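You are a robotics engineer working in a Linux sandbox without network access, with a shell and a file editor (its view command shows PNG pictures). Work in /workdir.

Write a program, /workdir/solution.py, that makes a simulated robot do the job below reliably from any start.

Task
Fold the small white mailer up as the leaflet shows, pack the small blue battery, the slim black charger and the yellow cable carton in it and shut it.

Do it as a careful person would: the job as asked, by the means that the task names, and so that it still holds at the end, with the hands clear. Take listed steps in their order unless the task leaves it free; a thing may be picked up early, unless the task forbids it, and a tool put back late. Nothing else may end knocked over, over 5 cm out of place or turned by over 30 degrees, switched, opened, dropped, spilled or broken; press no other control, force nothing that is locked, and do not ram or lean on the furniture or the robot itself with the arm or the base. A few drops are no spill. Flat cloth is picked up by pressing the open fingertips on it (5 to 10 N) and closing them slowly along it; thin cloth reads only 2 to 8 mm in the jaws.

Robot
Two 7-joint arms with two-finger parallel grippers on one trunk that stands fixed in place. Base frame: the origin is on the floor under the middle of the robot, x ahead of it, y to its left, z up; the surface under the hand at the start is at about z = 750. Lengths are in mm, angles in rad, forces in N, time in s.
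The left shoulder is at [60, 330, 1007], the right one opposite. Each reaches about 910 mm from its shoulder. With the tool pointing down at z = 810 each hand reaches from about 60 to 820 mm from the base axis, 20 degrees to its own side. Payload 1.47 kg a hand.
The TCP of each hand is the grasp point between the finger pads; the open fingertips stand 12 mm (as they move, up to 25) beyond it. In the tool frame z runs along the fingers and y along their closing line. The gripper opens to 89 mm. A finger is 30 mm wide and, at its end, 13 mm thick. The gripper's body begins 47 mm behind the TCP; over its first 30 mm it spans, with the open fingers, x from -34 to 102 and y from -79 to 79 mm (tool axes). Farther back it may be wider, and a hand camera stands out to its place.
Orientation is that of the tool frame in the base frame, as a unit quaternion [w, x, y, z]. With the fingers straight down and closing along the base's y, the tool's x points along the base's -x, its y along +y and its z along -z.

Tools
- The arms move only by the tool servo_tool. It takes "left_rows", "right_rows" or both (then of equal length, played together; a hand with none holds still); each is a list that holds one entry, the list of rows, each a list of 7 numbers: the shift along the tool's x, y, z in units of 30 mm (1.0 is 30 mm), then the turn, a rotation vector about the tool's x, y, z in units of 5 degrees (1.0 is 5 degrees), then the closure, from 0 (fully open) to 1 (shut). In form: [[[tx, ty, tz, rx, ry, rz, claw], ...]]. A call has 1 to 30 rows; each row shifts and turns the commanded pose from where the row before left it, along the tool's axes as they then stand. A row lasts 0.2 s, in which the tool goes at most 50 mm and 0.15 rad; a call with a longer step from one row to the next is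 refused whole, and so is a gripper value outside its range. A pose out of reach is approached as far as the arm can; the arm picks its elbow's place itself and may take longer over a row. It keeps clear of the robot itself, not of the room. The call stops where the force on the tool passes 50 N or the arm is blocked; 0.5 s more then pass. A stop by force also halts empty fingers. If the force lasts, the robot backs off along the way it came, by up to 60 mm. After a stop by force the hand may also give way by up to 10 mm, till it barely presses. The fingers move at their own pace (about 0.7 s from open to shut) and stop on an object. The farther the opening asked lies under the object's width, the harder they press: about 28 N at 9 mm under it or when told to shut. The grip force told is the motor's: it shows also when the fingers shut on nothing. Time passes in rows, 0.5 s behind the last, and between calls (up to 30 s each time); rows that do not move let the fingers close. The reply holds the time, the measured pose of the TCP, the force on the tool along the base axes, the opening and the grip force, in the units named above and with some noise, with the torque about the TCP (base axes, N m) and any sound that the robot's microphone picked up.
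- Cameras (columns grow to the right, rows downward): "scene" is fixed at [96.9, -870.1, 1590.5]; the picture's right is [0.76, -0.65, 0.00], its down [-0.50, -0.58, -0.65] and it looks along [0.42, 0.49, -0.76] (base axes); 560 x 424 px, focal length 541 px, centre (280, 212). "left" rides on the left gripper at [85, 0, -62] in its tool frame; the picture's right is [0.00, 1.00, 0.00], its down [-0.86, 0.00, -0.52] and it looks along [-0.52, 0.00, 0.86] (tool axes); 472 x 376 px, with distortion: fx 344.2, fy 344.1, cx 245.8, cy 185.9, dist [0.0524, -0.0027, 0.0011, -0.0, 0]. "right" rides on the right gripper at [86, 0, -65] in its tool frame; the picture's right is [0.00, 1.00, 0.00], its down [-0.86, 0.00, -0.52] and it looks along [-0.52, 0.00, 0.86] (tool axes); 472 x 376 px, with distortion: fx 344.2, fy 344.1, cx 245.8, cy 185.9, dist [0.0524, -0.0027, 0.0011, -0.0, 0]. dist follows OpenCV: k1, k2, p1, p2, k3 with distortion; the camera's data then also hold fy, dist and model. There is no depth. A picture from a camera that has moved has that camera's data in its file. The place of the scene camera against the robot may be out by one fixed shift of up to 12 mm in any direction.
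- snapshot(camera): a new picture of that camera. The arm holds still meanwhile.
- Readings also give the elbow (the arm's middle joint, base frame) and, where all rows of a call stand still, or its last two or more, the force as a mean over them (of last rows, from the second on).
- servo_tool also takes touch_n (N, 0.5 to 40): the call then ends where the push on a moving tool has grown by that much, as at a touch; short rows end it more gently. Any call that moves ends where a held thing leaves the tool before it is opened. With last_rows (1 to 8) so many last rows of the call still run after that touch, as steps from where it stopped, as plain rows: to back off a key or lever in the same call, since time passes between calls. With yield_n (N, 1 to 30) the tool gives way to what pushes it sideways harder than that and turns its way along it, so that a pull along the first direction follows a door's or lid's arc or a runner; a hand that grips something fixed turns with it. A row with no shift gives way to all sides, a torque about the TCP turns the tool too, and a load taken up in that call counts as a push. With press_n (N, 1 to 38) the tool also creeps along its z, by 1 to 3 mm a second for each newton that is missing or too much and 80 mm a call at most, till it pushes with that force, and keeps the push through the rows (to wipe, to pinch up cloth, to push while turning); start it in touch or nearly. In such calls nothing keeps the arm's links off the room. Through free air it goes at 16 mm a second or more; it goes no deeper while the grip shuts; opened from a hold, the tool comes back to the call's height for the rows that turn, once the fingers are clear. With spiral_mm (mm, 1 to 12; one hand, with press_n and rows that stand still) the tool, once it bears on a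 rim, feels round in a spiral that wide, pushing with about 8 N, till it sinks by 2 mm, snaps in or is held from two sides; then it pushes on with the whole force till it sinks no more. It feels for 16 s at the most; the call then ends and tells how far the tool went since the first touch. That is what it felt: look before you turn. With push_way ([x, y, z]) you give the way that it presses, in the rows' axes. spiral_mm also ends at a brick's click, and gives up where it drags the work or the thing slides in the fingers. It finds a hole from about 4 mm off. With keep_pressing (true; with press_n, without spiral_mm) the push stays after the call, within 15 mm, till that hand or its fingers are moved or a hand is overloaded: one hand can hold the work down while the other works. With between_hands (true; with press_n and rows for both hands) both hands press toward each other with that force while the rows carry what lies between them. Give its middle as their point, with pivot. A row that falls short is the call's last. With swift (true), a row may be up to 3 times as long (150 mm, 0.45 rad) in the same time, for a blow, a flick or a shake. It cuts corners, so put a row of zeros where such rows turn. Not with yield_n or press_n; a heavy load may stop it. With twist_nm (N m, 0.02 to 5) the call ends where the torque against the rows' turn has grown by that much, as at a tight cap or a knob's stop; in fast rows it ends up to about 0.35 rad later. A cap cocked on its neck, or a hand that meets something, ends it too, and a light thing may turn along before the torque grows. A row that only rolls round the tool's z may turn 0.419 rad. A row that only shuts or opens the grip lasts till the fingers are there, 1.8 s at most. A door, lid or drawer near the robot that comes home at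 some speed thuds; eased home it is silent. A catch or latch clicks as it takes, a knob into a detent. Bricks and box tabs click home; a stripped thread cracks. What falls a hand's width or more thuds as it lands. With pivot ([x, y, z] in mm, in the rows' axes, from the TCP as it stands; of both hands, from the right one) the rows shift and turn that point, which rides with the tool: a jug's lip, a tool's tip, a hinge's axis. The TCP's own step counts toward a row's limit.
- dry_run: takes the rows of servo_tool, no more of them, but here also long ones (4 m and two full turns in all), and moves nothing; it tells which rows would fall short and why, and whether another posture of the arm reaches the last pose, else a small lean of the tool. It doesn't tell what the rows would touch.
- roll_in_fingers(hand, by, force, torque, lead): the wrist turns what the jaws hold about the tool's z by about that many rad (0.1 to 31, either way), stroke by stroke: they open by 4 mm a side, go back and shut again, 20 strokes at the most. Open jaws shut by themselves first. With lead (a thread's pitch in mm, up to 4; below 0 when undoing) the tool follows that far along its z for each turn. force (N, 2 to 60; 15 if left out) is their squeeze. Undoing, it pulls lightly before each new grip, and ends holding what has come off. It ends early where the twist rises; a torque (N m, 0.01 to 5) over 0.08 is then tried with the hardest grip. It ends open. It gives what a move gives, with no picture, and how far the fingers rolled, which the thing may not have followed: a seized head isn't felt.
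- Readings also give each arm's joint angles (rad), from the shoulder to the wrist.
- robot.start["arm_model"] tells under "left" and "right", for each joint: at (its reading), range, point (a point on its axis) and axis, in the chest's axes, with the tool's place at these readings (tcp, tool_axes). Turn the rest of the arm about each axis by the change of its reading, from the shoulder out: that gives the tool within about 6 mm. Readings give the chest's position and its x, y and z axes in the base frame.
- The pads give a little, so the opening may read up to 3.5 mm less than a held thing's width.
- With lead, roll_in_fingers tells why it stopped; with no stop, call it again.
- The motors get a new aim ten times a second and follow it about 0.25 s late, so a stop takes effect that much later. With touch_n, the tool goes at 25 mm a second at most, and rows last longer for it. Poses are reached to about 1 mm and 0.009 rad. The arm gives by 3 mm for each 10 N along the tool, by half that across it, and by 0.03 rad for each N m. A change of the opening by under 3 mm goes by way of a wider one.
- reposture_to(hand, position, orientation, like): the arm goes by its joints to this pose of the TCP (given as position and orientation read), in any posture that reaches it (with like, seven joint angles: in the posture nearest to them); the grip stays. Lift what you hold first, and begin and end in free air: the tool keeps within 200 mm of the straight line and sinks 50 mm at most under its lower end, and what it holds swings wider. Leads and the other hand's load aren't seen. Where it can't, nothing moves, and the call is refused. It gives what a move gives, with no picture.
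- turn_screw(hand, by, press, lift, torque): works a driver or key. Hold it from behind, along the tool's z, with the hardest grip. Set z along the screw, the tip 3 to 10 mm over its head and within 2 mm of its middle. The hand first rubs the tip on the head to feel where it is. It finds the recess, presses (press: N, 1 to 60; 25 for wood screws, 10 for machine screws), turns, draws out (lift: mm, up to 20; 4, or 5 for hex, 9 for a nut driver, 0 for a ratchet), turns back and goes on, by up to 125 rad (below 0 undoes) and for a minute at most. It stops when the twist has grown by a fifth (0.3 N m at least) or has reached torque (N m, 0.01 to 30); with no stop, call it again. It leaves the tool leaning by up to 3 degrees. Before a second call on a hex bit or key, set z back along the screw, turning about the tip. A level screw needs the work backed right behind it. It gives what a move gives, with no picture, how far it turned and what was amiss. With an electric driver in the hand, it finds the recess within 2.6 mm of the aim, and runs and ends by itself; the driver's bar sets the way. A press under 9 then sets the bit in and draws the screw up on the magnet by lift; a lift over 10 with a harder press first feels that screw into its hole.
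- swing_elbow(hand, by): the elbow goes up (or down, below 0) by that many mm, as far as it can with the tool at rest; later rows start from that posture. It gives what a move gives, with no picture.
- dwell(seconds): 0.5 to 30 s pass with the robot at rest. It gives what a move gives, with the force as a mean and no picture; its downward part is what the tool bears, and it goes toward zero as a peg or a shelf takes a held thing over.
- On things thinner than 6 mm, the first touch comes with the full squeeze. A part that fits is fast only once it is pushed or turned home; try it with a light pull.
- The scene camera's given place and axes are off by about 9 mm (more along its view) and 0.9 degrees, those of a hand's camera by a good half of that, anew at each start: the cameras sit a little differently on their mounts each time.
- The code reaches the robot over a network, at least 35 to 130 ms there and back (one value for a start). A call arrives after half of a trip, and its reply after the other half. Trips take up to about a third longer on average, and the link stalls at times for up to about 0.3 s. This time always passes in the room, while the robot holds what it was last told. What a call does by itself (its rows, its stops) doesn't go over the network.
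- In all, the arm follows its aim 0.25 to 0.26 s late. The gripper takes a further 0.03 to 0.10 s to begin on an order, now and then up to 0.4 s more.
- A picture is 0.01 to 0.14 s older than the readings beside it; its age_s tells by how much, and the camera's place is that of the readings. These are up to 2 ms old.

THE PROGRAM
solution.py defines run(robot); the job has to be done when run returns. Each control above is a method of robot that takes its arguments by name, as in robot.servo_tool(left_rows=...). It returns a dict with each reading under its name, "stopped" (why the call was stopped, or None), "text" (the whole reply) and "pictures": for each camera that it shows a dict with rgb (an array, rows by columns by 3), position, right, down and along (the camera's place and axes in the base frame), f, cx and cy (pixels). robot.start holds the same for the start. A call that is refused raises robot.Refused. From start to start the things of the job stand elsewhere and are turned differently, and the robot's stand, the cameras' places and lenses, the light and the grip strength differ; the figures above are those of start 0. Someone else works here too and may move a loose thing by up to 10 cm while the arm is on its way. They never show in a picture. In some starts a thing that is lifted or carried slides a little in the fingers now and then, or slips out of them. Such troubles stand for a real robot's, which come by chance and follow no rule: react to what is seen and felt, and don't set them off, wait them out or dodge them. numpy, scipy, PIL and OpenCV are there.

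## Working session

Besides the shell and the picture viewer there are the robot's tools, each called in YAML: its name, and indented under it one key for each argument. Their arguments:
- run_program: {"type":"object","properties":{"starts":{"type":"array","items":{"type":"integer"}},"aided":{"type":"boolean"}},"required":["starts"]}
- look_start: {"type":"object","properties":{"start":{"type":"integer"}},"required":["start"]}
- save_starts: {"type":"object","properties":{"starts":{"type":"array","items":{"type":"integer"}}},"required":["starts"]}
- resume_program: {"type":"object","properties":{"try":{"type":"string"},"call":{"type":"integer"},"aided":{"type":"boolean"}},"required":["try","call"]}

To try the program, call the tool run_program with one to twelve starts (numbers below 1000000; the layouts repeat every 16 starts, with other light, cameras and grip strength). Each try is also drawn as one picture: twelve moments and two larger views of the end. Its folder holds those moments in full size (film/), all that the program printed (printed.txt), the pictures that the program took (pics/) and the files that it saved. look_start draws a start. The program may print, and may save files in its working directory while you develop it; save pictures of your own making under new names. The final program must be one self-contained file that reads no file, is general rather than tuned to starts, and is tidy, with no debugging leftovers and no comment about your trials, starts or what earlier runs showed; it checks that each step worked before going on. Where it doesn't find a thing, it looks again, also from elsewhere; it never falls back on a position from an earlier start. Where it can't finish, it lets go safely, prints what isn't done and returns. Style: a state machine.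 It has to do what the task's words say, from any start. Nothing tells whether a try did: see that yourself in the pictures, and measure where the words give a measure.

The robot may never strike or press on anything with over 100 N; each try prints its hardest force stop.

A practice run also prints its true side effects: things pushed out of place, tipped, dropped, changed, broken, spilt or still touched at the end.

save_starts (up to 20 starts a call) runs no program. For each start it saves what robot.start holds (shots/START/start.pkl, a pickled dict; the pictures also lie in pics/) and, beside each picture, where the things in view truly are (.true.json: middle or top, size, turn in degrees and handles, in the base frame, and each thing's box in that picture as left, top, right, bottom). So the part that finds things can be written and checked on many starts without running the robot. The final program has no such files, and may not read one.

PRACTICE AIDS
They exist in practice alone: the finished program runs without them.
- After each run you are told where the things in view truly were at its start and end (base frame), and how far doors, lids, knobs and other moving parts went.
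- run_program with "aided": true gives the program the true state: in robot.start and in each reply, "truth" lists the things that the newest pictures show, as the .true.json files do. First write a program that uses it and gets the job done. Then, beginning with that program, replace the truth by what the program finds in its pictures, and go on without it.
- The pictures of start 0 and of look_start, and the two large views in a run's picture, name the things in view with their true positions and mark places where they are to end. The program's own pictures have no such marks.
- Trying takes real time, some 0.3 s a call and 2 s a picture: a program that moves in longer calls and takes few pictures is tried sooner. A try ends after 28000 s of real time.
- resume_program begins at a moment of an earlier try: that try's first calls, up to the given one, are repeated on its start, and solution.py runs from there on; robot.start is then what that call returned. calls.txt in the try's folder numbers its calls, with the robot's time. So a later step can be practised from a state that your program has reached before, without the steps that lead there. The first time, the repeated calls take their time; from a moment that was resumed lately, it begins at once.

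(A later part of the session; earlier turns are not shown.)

```bash
cd /workdir; cat dev/s1.py; echo ------; cat dev/r1.py
```

```text
CARD = 2.8
CREASE = 51.6        # front and back creases, from the middle of the floor
WALL = 62.7
TIP = (15., 8.3)     # half sizes of the shut fingertips

def corner(point, R, towards, rows=1):
    """Shut fingers with the edge of their tip that lies `towards` a direction at `point`."""
    return tip_at(point, R, off=(math.copysign(TIP[0], R[:, 0] @ towards), 0, 0), rows=rows)

class Job:
    def __init__(s, robot):
        s.b = Bot(robot); s.b.true_frame(); s.b.floor = 0
    def own(s, h, w): return mirrored(w, SIDE[h])
    def bear(s, h, F):
        d = 0.9 * s.b.give(h) @ (s.b.force(h) - F) * (not s.b.mock)
        return s.b.shifted(h, d, rows=max(2, math.ceil(np.linalg.norm(d) / 3.5)))
    def settle(s, h, F, n=2):
        for i in range(n): s.b.go({h: [s.bear(h, F * (0.75 if i == 0 and n > 1 else 1))]})
    def press(s, h, point, R, force, first=False):
        b = s.b; at = lambda z: corner(vec(*point, z), R, -Z)
        b.go({h: [at(14 if first else 6)]})
        if b.by(h, (0, 0, -24 if first else -9), step=2, touch_n=2.5) and not b.mock: raise RuntimeError('no touch')
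        b.say('touch', [h])
        s.settle(h, vec(0, 0, force))
    def lever(s, h, holder, edge, inward, radius, push, end, hold_force=0):
        """Pushes on a flat panel's edge and lifts it by friction about its crease."""
        b = s.b; R = b.aim(h).R
        b.go({h: [corner(edge - 4 * inward + 5 * Z, R, inward), corner(edge - 4 * inward - 0.6 * Z, R, inward, 2)]})
        for i in range(7):
            ways = {h: [b.shifted(h, inward * (3.5 if push > 10 else 2.5) + Z * (0.7 if b.force(h)[2] > 2.5 else 0.3 - b.tip(h)[2] if b.tip(h)[2] > 0.5 else 0), rows=2)]}
            if hold_force: ways[holder] = [s.bear(holder, hold_force * Z + inward * (3 - 0.4 * b.force(h) @ inward))]
            b.go(ways); b.say('push')
            if -b.force(h) @ inward > 0.7 * push or (b.mock and i == 0): break
        else: return 0.
        start = b.tip(h); angle = 0.; reach = radius - push / 1.6
        arc = lambda a: reach * (sind(a) * Z - cosd(a) * inward)
        for i in range(14):
            out = sind(angle) * Z - cosd(angle) * inward
            step = min(4 + 3.5 * i, 12, end + 2 - angle)
            b.go({h: [b.shifted(h, arc(angle + step) - arc(angle) - out * np.clip((push - b.force(h) @ out) / 2, -3, 4) * (not b.mock), rows=3)]})
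            d = b.tip(h) - start; now = heading((radius - d @ inward, d[2])); b.say(f'up {now:.0f}')
            if b.force(h) @ out < 0.25 * push and not b.mock: return angle
            angle = now
            if angle > end - 2: break
        return angle
    def front_wall(s, worker, lean_to):
        b = s.b; holder = OTHER[worker]; side = SIDE[worker]; m = lambda w: s.own(worker, w)
        RH = grip(lean_to, lean_to, 25); P = grip(90)
        b.fast({holder: [corner(vec(-8 * side, 24, 150) + 90 * flat(lean_to), RH, -Z), corner((-8 * side, 24, 25), RH, -Z)],
                worker: [m(corner((60, -150, 150), P, Y))]})
        b.go({worker: [m(corner((22, -120, 25), P, Y))]})
        s.press(holder, (-8 * side, 24), RH, 32, True); b.say('held')
        got = s.lever(worker, holder, vec(22 * side, -CREASE - WALL, 0), Y, WALL, 14, 50, 32)
        b.card['fw'] = 21
        P = grip(90, 270, 18)
        def at(a, r):
            wall = lambda a, r: vec(50, -CREASE - r * cosd(a) - 1.4 * sind(a), 1.4 + r * sind(a) - 1.4 * cosd(a))
            point = wall(a, r) if a > 72 else wall(a, WALL) + P[:, 2] * min(WALL - r, wall(a, WALL)[2] - 12)
            return m(corner(point, P, Y))
        first = at(21, 48)
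        b.go({worker: [b.shifted(worker, (0, -25, 12), rows=2), first._replace(p=first.p + vec(0, -16, 25)), first._replace(p=first.p + vec(0, -16, 0))]}); b.say('behind')
        path = [at(a, np.interp(a, (72, 130), (46, 55))) for a in np.linspace(21, 130, 14)]
        b.go({worker: path}); b.card['fw'] = 130; b.say('130')
        for dz in (-12, -6, -5, -5):
            b.by(worker, (0, 1, dz), rows=3); b.card['fw'] = 146; b.say('down')
            if b.force(worker)[2] > 19: break
        b.go({worker: [path[-1]._replace(rows=2), path[-4], path[-7], path[-9], path[-9]._replace(p=path[-9].p + vec(0, -10, 50))]}); b.card['fw'] = 78; b.say('rest')
        b.fast({holder: [b.shifted(holder, (0, 0, 30), rows=2), corner((-45 * side, 84, 25), RH, -Z)], worker: [b.shifted(worker, (0, 0, 20), rows=3), s.jaws(worker, 42, 95, -8)]})
        s.clamp(worker, 0)
        s.press(holder, (-45 * side, 84), RH, 25); b.say('back held')
        w = b.aim(worker); arc = lambda a: w._replace(p=w.p + 2 * CREASE * vec(0, 1 - cosd(a), sind(a)))
        b.go({worker: [arc(a) for a in np.linspace(5, 54, 9)] + [arc(54)]}); b.say('reverse')
        b.go({worker: [arc(a) for a in (45, 36, 28, 20)]}); b.say('eased')
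        b.go({holder: [b.shifted(holder, (0, 0, 20), rows=3), b.shifted(holder, vec(0, 0, 90) + 20 * flat(lean_to))], worker: [arc(20)._replace(rows=3), arc(0)._replace(rows=2)]}); b.card['bw'] = 22; b.say('let go')
    def jaws(s, h, width, up=0., v=0., out=0., tilt=0., z=30.):
        """Fingers astride the front wall, leaning outwards by `out` and forwards by `tilt`."""
        T = rot(X, tilt); R = T @ grip(180, 0, out)
        return s.own(h, tip_at(vec(0, -CREASE, 0) + T @ vec(40, v, z) + up * Z, R, claw_for(width)))
    def clamp(s, h, force=14, **stance):
        b = s.b; s.stance = stance; at = lambda *a: s.jaws(h, *a, **stance)
        b.go({h: [at(38, 60, -4), at(38, 0, -4)] + [at(w, 0, v) for w, v in ((26, -4), (16, -3), (8, -1), (0, 0), (0, 0), (0, 0))]})
        b.card['fw'] = 90 - stance.get('tilt', 0); b.say('pinched'); s.anchor = b.tip(h) * (1, 1, 0)
        if force:
            b.by(h, -force * b.give(h) @ Z, rows=4); s.follow(h); b.say('clamped')
    def unclamp(s, h):
        b = s.b; at = lambda *a: s.jaws(h, *a, **s.stance); s.follow(h); up = b.tip(h)[2] - s.stance.get('z', 30) + 1
        b.go({h: [at(0, up)._replace(rows=2)] + [at(w, up, v) for w, v in ((10, -1), (22, -3), (38, -4), (38, -4))] + [at(38, 70, -4)]}); b.say('released')
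    def park(s, h, claw=1.): return s.own(h, tip_at((230, -20, 170), grip(20), claw))
    def carry(s, worker, place):
        b = s.b; holder = OTHER[worker]; w = b.aim(worker); F0 = b.F
        b.o, b.F = vec(*place, b.o[2]), rot(Z, -90); turn = b.F.T @ F0; up = 75 * Z
        b.fast({holder: [b.shifted(holder, (0, 0, 60)), s.park(holder)]})
        b.go({worker: [b.shifted(worker, up, rows=4)]}); b.say('lifted')
        b.go({worker: [w._replace(p=turn @ w.p + up, R=turn @ w.R), w._replace(p=w.p + up, rows=2)]}, step=30)
        b.go({worker: [w._replace(rows=5)]}); b.say('carried')
    def shift(s, h, place, force=15):
        b = s.b; s.follow(h); w = b.aim(h); up = b.give(h) @ b.force(h) + 8 * Z
        b.go({h: [b.shifted(h, up, rows=2)]})
        b.o = vec(*place, b.o[2])
        b.go({h: [w._replace(p=w.p + up), w._replace(p=w.p + up - 8 * Z, rows=2)]}, step=30); b.say('shifted')
        s.settle(h, force * Z); s.follow(h); b.say('clamped')
    def follow(s, h):
        """Moves the box's frame along with the fingers that hold it."""
        b = s.b; d = b.tip(h) - s.anchor; b.o = b.o + b.F @ vec(d[0], d[1], 0)
    def back_wall(s, worker):
        b = s.b; holder = OTHER[worker]; m = lambda w: s.own(worker, w)
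        RH = s.own(holder, Way(Z, grip(0, 0, 25), 1, 1)).R; spot = (170 * SIDE[holder], 0)
        b.fast({holder: [corner((*spot, 25), RH, -Z)]})
        s.press(holder, spot, RH, 28)
        s.unclamp(worker)
        P = grip(90, 0, 15)
        def at(a, r, back=0.):
            wall = lambda r: vec(-10, CREASE + r * cosd(a) + 1.4 * sind(a) + back, 1.4 + r * sind(a) - 1.4 * cosd(a))
            return m(corner(wall(r) if a > 90 else wall(217) - (217 - r) * Z, P, -Y))
        first = at(22, 190, 22)
        b.fast({worker: [first._replace(p=vec(90 * SIDE[worker], 0, 170)), first._replace(p=first.p + 90 * Z)]})
        b.go({worker: [first]}); b.say('behind')
        up = [at(a, 190) for a in np.linspace(22, 118, 17)]
        down = [at(a, r) for a, r in ((124, 175), (128, 150), (131, 125), (132, 100), (132, 78), (132, 55))]
        b.go({worker: up}); b.card['bw'] = 118; b.say('118')
        b.go({worker: down}); b.card['bw'] = 132; b.say('132')
        for a in (143, 150, 156, 161, 165, 169, 173, 177):
            b.go({worker: [at(a, 56)._replace(rows=3)]}); b.card['bw'] = 150
            c = b.tip(worker); now = 180 - heading((CREASE - c[1] + TIP[0], c[2] - 5)); b.say(f'down {now:.0f}')
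            if b.force(worker)[2] > 27 or now > 157: break
        b.go({worker: [down[-1]._replace(rows=2)] + down[-2::-1] + [up[-1]]}); b.card['bw'] = 118
        b.go({worker: [at(a, 190) for a in (108, 98, 88, 78, 70)] + [at(70, 240)]}); b.card['bw'] = 77; b.say('rest')
        b.fast({worker: [m(tip_at((90, 20, 260), grip(45), 1.)), s.jaws(worker, 42, 130, -8, 7)]})
        s.clamp(worker, 15, 7)
        b.fast({holder: [b.shifted(holder, (0, 0, 25), rows=2), b.shifted(holder, (15 * SIDE[holder], 0, 60))]})
    def ears(s, h, stand):
        b = s.b; m = lambda w: s.own(h, w); n = 'lr'[h == 'right']
        for back, z, az, roll, lean in ((-1, 26, -3, -14, 65), (1, 26, -10, 0, 69)):
            R = grip(180 + az + roll, az, lean)
            def at(a, out=0., clear=0.):
                along = flat(-back * a); normal = flat(back * (90 - a)); r = np.interp(a, (50, 90), (38, 33)) if back > 0 else np.interp(a, (110, 160), (32, 24))
                half = TIP[0] * abs(R[:, 0] @ normal) + TIP[1] * abs(R[:, 1] @ normal)
                return m(tip_at(vec(84.7 + out, back * CREASE + max(0, back) * np.interp(a, (110, 150, 174), (0, 7, 12)), z) + r * along + (1.4 + half + clear) * normal, R))
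            b.fast({h: [m(tip_at((160, -70, 120), R))] * (back < 0) + [at(0, 34, 30)]})
            b.go({h: [at(0, 0, 28)]}); b.say('behind')
            name = n + 'fb'[back > 0] + 'e'
            for a0, a1 in ((0, 48), (60, 96), (108, 152), (158, 174)):
                b.go({h: [at(a) for a in np.linspace(a0, a1, 5)]}); b.card[name] = a1; b.say(f'ear {a1}')
            b.go({h: [at(a) for a in (155, 135, 115, 95, 85)] + [at(85, 48)]}); b.card[name] = 88; b.say('rest')
        if stand:
            at = lambda u, v: m(tip_at((u, v, 105), R))
            b.go({h: [at(165, 40), at(160, 125), at(112, 125), at(112, 95), at(112, 75), at(112, 55)._replace(rows=2)]}); b.card['bw'] = 92; b.say('stood')
            b.go({h: [at(112, 68)._replace(rows=2), at(112, 90), at(170, 90)]}); b.card['bw'] = 87; b.say('rest')
    def turned(s, h, point, R, rows=3):
        """The hand's pose without its load, turned about a point."""
        b = s.b; w = b.aim(h); p = w.p + b.give(h) @ b.force(h)
        return w._replace(p=point + R @ (p - point), R=R @ w.R, rows=rows)
    def raise_side(s, h, tilt):
        b = s.b; m = lambda w: s.own(h, w); n = 'lr'[h == 'right']; holder = OTHER[h]
        R = grip(170, -10, 56)
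        def at(u, z): return m(corner((u, -18, z), R, Z))
        def on(a, r): return at(*(vec(88.2, 1.4, 0) + r * flat(a) + 1.4 * flat(a - 90))[:2])
        down = s.turned(holder, Z, np.eye(3), 4); up = s.turned(holder, vec(88 * SIDE[holder], 0, -2), rot(Y, 10 * tilt * SIDE[holder]), 4)
        b.go({h: [at(190, 70), at(245, 55), at(245, 30)], holder: [down, up._replace(p=up.p + (1 if tilt else 42) * Z)]}); b.say('aloft')
        b.go({h: [at(198, 30)]}); b.say('under')
        b.go({h: [on(a, 112) for a in (17, 20, 23, 26, 29)], holder: [down._replace(rows=5)]}); b.card[n + 'ow'] = 29; b.say('lifted')
        s.settle(holder, 14 * Z, 1); s.follow(holder); b.say('held')
        for part in ((36, 44, 52), (60, 69, 77, 86, 94)):
            b.go({h: [on(a, np.interp(a, (30, 80), (112, 106))) for a in part]}); b.card[n + 'ow'] = part[-1] - 6; b.say('raised')
        b.expect(n + 'ow', 80, 100)
    def roll_over(s, h):
        b = s.b; m = lambda w: s.own(h, w); n = 'lr'[h == 'right']
        def jaws(u, z, lean, width, rows=1, camera=None):
            """The fingers with the edge of the inner pad at u, z."""
            R = grip(camera or np.interp(lean, (8, 24), (270, 252)), 0, lean)
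            return m(tip_at(vec(u, -12, z) - R[:, 1] * width / 2 * np.sign(-R[0, 1]), R, claw_for(width), rows=rows))
        b.go({h: [jaws(97, 99, 30, 0, 1, 175), jaws(99, 99, 12, 0, 1, 200), jaws(97, 99, 12, 0, 1, 255)]}); b.say('turned')
        b.go({h: [jaws(84, 99, 16, 0), jaws(72, 96, 21, 0), jaws(62, 89, 24, 0)] + [jaws(57, 83, 24, w) for w in (0, 12, 25, 38, 48, 48)]}); b.card[n + 'wt'] = 60; b.say('opened')
        for part, total in ((((51, 75, 23), (48, 66.5, 19)), 180), (((45, 56, 13), (43, 45, 8)), 210)):
            b.go({h: [jaws(*a, 48, 2) for a in part]}); b.card.update({n + 'wt': min(90, total - 90), n + 'iw': max(0, total - 180)}); b.say('over')
        b.go({h: [jaws(90.5 - w, z, lean, w, 2) for w, z, lean in ((45, 33, 4), (43, 21, 0), (41, 9, 0))]}); b.card[n + 'iw'] = 60; b.say('over')
        b.go({h: [jaws(min(90.5 - w, 84.8 - w / 2), z, 0, w) for w, z in ((34, 8), (27, 8), (20, 8), (13, 9), (6, 10), (0, 11), (0, 12), (0, 12))]}); b.card[n + 'iw'] = 90; b.say('squeezed')
    def seat(s, h):
        b = s.b; R = b.aim(h).R; at = lambda z: tip_at((84.8 * SIDE[h], -8, z), R)
        b.go({h: [at(90)._replace(rows=2), at(70)._replace(rows=2)]}); b.say('over')
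        for i in range(6):
            b.by(h, (0, 0, -4), rows=2); b.say('press')
            if b.force(h)[2] > 11 or b.mock: break
        b.by(h, (0, 0, 50), rows=3); b.say('up')
    def let_go(s, h, width=34, side=0):
        b = s.b; w = b.aim(h); tip = b.tip(h); at = lambda width, up: tip_at(tip + side * max(0, width - 26) / 2 - up * w.R[:, 2], w.R, claw_for(width))
        b.go({h: [at(14, 1), at(26, 1), at(width, 1), at(width, 1)]}); b.say('opened')
        b.go({h: [at(width, 30), at(width, 66)]}); b.say('clear')
    def pick(s, h, name, height):
        b = s.b; t = b.truth[name]; width = t['size'][0]; at = b.F.T @ (vec(*t['centre'][:2], 750) - b.o)
        usual = 270 - 45 * SIDE[h]; camera = usual + wrap(2 * (t['yaw'] + 90 - heading(b.F[:, 0]) - usual)) / 2
        R = grip(camera, camera, 10); way = lambda z, w, claw=None: tip_at(at + z * Z, R, claw_for(w))._replace(claw=claw or claw_for(w))
        s.lane = [tip_at((u * SIDE[h], v, 110), grip(270 - 20 * SIDE[h], 270, 10))._replace(claw=None) for u, v in ((150, -30), (215, -10), (215, 110))]
        b.go({h: s.lane + [way(110, width + 26), way(40, width + 26)]}, step=48, turn=0.14)
        b.go({h: [way(height, width + 26)._replace(rows=2), way(height, width, 1.)._replace(rows=3), way(height, width, 1.)]}); b.say('gripped')
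        b.go({h: [way(110, width, 1.)]}); b.say('lifted')
        return width
    def put(s, h, width, u, z, push=0.):
        b = s.b; R = grip(270, 270, 10); way = lambda z, w, claw=None, u=u: tip_at((u, 3, z), R, claw_for(w))._replace(claw=claw or claw_for(w))
        b.go({h: s.lane[::-1] + [way(105, width, 1.)]}, step=48, turn=0.14); b.say('over')
        b.go({h: [way(70, width, 1.), way(z + 10, width, 1.), way(z, width, 1.)._replace(rows=2)]}); b.say('down')
        ways = [way(z, width + 8)._replace(rows=4), way(28, width + 8)._replace(rows=2)]
        if push:
            inner = u - push * (width / 2 + 17); last = push * (73 - width - TIP[1])
            ways += [way(28, 0, u=inner)._replace(rows=3), way(12, 0, u=inner)._replace(rows=2), way(12, 0, u=last)._replace(rows=5), way(14, 0, u=last - 6 * push)]
        b.go({h: ways + [ways[-1]._replace(p=ways[-1].p - 80 * R[:, 2] , rows=2)]}); b.say('put')
    def wing(s, h):
        b = s.b; m = lambda w: s.own(h, w); name = 'lr'[h == 'right'] + 'lw'; R = grip(170, -10, 69)
        def at(a, out=0., clear=0.):
            along = flat(-a); normal = flat(90 - a)
            half = TIP[0] * abs(R[:, 0] @ normal) + TIP[1] * abs(R[:, 1] @ normal)
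            return m(tip_at(vec(77.3 + out, np.interp(a, (0, 70, 110, 150, 174), (56, 50, 54, 62, 68)), 100) + 36 * along + (1.4 + half + clear) * normal, R))
        b.go({h: [m(tip_at((170, -20, 125), R)), at(0, 50, 28)]}, step=48, turn=0.14)
        b.go({h: [at(0, 0, 26)]}); b.say('behind')
        for a0, a1 in ((0, 48), (60, 96), (108, 152), (158, 174)):
            b.go({h: [at(a) for a in np.linspace(a0, a1, 5)]}); b.card[name] = a1; b.say(f'wing {a1}')
        b.go({h: [at(a) for a in (155, 135, 115, 95, 85)] + [at(85, 48)]}); b.card[name] = 88; b.say('rest')
    def lean_on(s, h, force=22):
        b = s.b; R = grip(175, -5, 82); at = lambda u, z, rows=1: s.own(h, corner((u, 0, z), R, -Z, rows))
        b.go({h: [at(120, 90), at(85.5, 76), at(85.5, 66, 2)]}); b.say('on top')
        s.settle(h, force * Z); b.say('leaning')
    def lid_point(s, lid, flap, along, hinge=55.):
        """A point on the middle plane of the lid (along < 0) or the flap, from their crease."""
        way = lambda a: vec(0, -sind(a), cosd(a))
        return vec(0, hinge, 64) + 99.6 * way(lid) + along * way(lid + flap * (along > 0))
    def flap(s, h):
        b = s.b; m = lambda w: s.own(h, w)
        def at(lid, flap, width=0., u=44):
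            return m(tip_at(s.lid_point(lid, flap, 34) + u * X, rot(X, lid + flap) @ grip(0, 0, 90), claw_for(width)))
        b.go({h: [m(tip_at((190, 0, 200), grip(90, 0, 45))), at(0, 0, 60, 150), at(0, 0, 60, 100)]}, step=48, turn=0.14)
        b.go({h: [at(0, 0, 60)] + [at(0, 0, w) for w in (40, 20, 0, 0, 0)]}); b.say('pinched')
        for f0, f1 in ((7, 49), (56, 92)):
            b.go({h: [at(0, f) for f in np.linspace(f0, f1, 7)]}); b.card['tf'] = f1; b.say(f'flap {f1}')
        for l0, l1 in ((4, 16), (20, 32), (38, 68)):
            b.go({h: [at(l, np.interp(l, (0, 45), (92, 47))) for l in np.linspace(l0, l1, 4 + 2 * (l1 > 50))]}); b.card.update(l=l1, tf=np.interp(l1, (0, 45), (92, 47))); b.say(f'lid {l1}')
        b.go({h: [at(l, 47) for l in (60, 52, 44, 38)] + [at(38, 47, w) for w in (12, 24, 24)] + [at(38, 47, 24, 110)]}); b.card.update(l=35); b.say('let go')
    def shut(s, h):
        b = s.b; u = 0
        def vee(lid, flap, r=35., back=28., lift=0., rows=2):
            front = s.lid_point(lid, flap, r) + rot(X, lid + flap) @ (1.4 * Y); rear = s.lid_point(lid, flap, -back) + rot(X, lid) @ (1.4 * Y)
            d = rear - front; lean = max(0., heading(d[1:])); R = rot(X, lean) @ grip(90 + 90 * SIDE[h]); width = np.linalg.norm(d)
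            return tip_at(front + rot(X, lean) @ Y * width / 2 + u * X + lift * Z, R, claw_for(width), rows=rows)
        b.go({h: [vee(25, 45, lift=60)._replace(p=vee(25, 45, lift=60).p + 130 * SIDE[h] * X), vee(25, 45, lift=20)]}, step=48, turn=0.14); b.say('above')
        for part in (((35, 55), (42, 70)), ((47, 85), (51, 98)), ((55, 108),), ((60, 110, 32),), ((65, 108, 27),)):
            b.go({h: [vee(*a) for a in part]}); b.card.update(l=part[-1][0], tf=part[-1][1]); b.say(f'vee {part[-1]}')
        def rear(lid, lean, width, back=28., rows=2):
            R = rot(X, lean) @ grip(90 + 90 * SIDE[h]); point = s.lid_point(lid, 0, -back) + rot(X, lid) @ (1.4 * Y)
            return tip_at(point - rot(X, lean) @ Y * width / 2 + u * X, R, claw_for(width), rows=rows)
        b.go({h: [rear(67, 18, 40), rear(69, 0, 44), rear(70, -15, 44)]}); b.card.update(l=70, tf=100); b.say('upright')
        b.go({h: [rear(70, -22, w, rows=1) for w in (30, 15, 0, 0)]}); b.say('shut fingers')
        for lid in (76, 82, 87, 91, 94, 97):
            b.go({h: [rear(lid, min(0, lid - 90), 0, 22)]}); b.card.update(l=min(90, lid), tf=90); b.say(f'lid {lid}')
            if b.force(h)[2] > 12: break
        b.by(h, (0, 0, 60), rows=4); b.say('up')
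------
def flap(s, h):
    b = s.b; m = lambda w: s.own(h, w)
    def at(flap, width=0., u=46):
        return m(tip_at(s.lid_point(0, flap, 33, 56.) + u * X, rot(X, flap) @ grip(0, 0, 90), claw_for(width)))
    b.go({h: [m(tip_at((190, 0, 200), grip(90, 0, 45))), at(0, 50, 150), at(0, 50, 100)]}, step=48, turn=0.14)
    b.go({h: [at(0, 50)] + [at(0, w) for w in (30, 15, 0, 0, 0)]}); b.say('pinched')
    b.go({h: [at(f) for f in np.linspace(7, 92, 12)]}); b.card['tf'] = 90; b.say('flap')
    b.go({h: [at(f) for f in np.linspace(85, 48, 6)] + [at(48, w) for w in (12, 24, 24)] + [at(48, 24, 110)]}); b.card['tf'] = 45; b.say('let go')
def shut(s, h):
    b = s.b; u = -6 * SIDE[h]
    def vee(lid, flap, lift=0., r=35., back=34., rows=2):
        front = s.lid_point(lid, flap, r) + rot(X, lid + flap) @ (1.4 * Y); rear = s.lid_point(lid, flap, -back) + rot(X, lid) @ (3.5 * Y)
        d = rear - front; lean = max(-30., heading(d[1:])); R = rot(X, lean) @ grip(90 + 90 * SIDE[h] + 180 * 0); width = min(56., np.linalg.norm(d))
        return tip_at(front + rot(X, lean) @ Y * width / 2 + u * X + lift * Z, R, claw_for(width), rows=rows)
    first = vee(0, 46, 45)
    b.go({h: [first._replace(p=first.p + 130 * SIDE[h] * X), first, vee(0, 46, 12)]}, step=48, turn=0.14); b.say('above')
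    for part in (((2, 50), (8, 60)), ((13, 75), (16, 90)), ((20, 104), (30, 109)), ((42, 110), (52, 110)), ((57, 110), (61, 110)), ((66, 108),)):
        b.go({h: [vee(*a) for a in part]}); b.card.update(l=part[-1][0], tf=part[-1][1]); b.say(f'vee {part[-1]}')
    def rear(lid, lean, width, back=34., rows=2):
        R = rot(X, lean) @ grip(90 + 90 * SIDE[h]); point = s.lid_point(lid, 0, -back) + rot(X, lid) @ (1.4 * Y)
        return tip_at(point - rot(X, lean) @ Y * width / 2 + u * X, R, claw_for(width), rows=rows)
    b.go({h: [rear(69, 15, 48), rear(72, 0, 52), rear(73, -20, 50)]}); b.card.update(l=73, tf=100); b.say('upright')
    b.go({h: [rear(73, -22, w, rows=1) for w in (35, 18, 0, 0)]}); b.say('shut fingers')
    for lid in (78, 84, 88, 92, 95, 98):
        b.go({h: [rear(lid, min(0, lid - 92), 0, 26)]}); b.card.update(l=min(90, lid), tf=90); b.say(f'lid {lid}')
        if b.force(h)[2] > 12: break
    b.by(h, (0, 0, 12), rows=4); b.say('eased'); b.by(h, (0, 0, 60), rows=4); b.say('up')
def run(robot):
    j = Job(robot); b = j.b; R_, L_ = 'right', 'left'
    try:
        b.frame(391, 20); b.card.update(fw=84, bw=84, **{n + k: 90 for n in 'lr' for k in ('ow', 'wt', 'iw', 'fe', 'be', 'lw')})
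        if b.mock: b.fast({R_: [tip_at((82, 0, 81), grip(175, -5, 82))], L_: [j.own(L_, tip_at((41, -58, 98), grip(180), 0.6))]})
        else: b.true_frame()
        b.say('start'); log(b.o, heading(b.F[:, 0]))
        b.go({L_: [j.own(L_, tip_at((150, -50, 170), grip(180, 0, 30)))]})
        flap(j, L_); shut(j, L_)
        b.by(R_, (0, 0, 25), rows=3); b.by(R_, (40, 0, 30), rows=3); b.say('free')
        b.last = b.r.dwell(seconds=3); b.snap(L_); b.snap(R_); b.snap('scene'); b.by(R_, (0, 0, 1)); b.say('end')
    except (RuntimeError, AssertionError) as e: log('ABORT', e)
```

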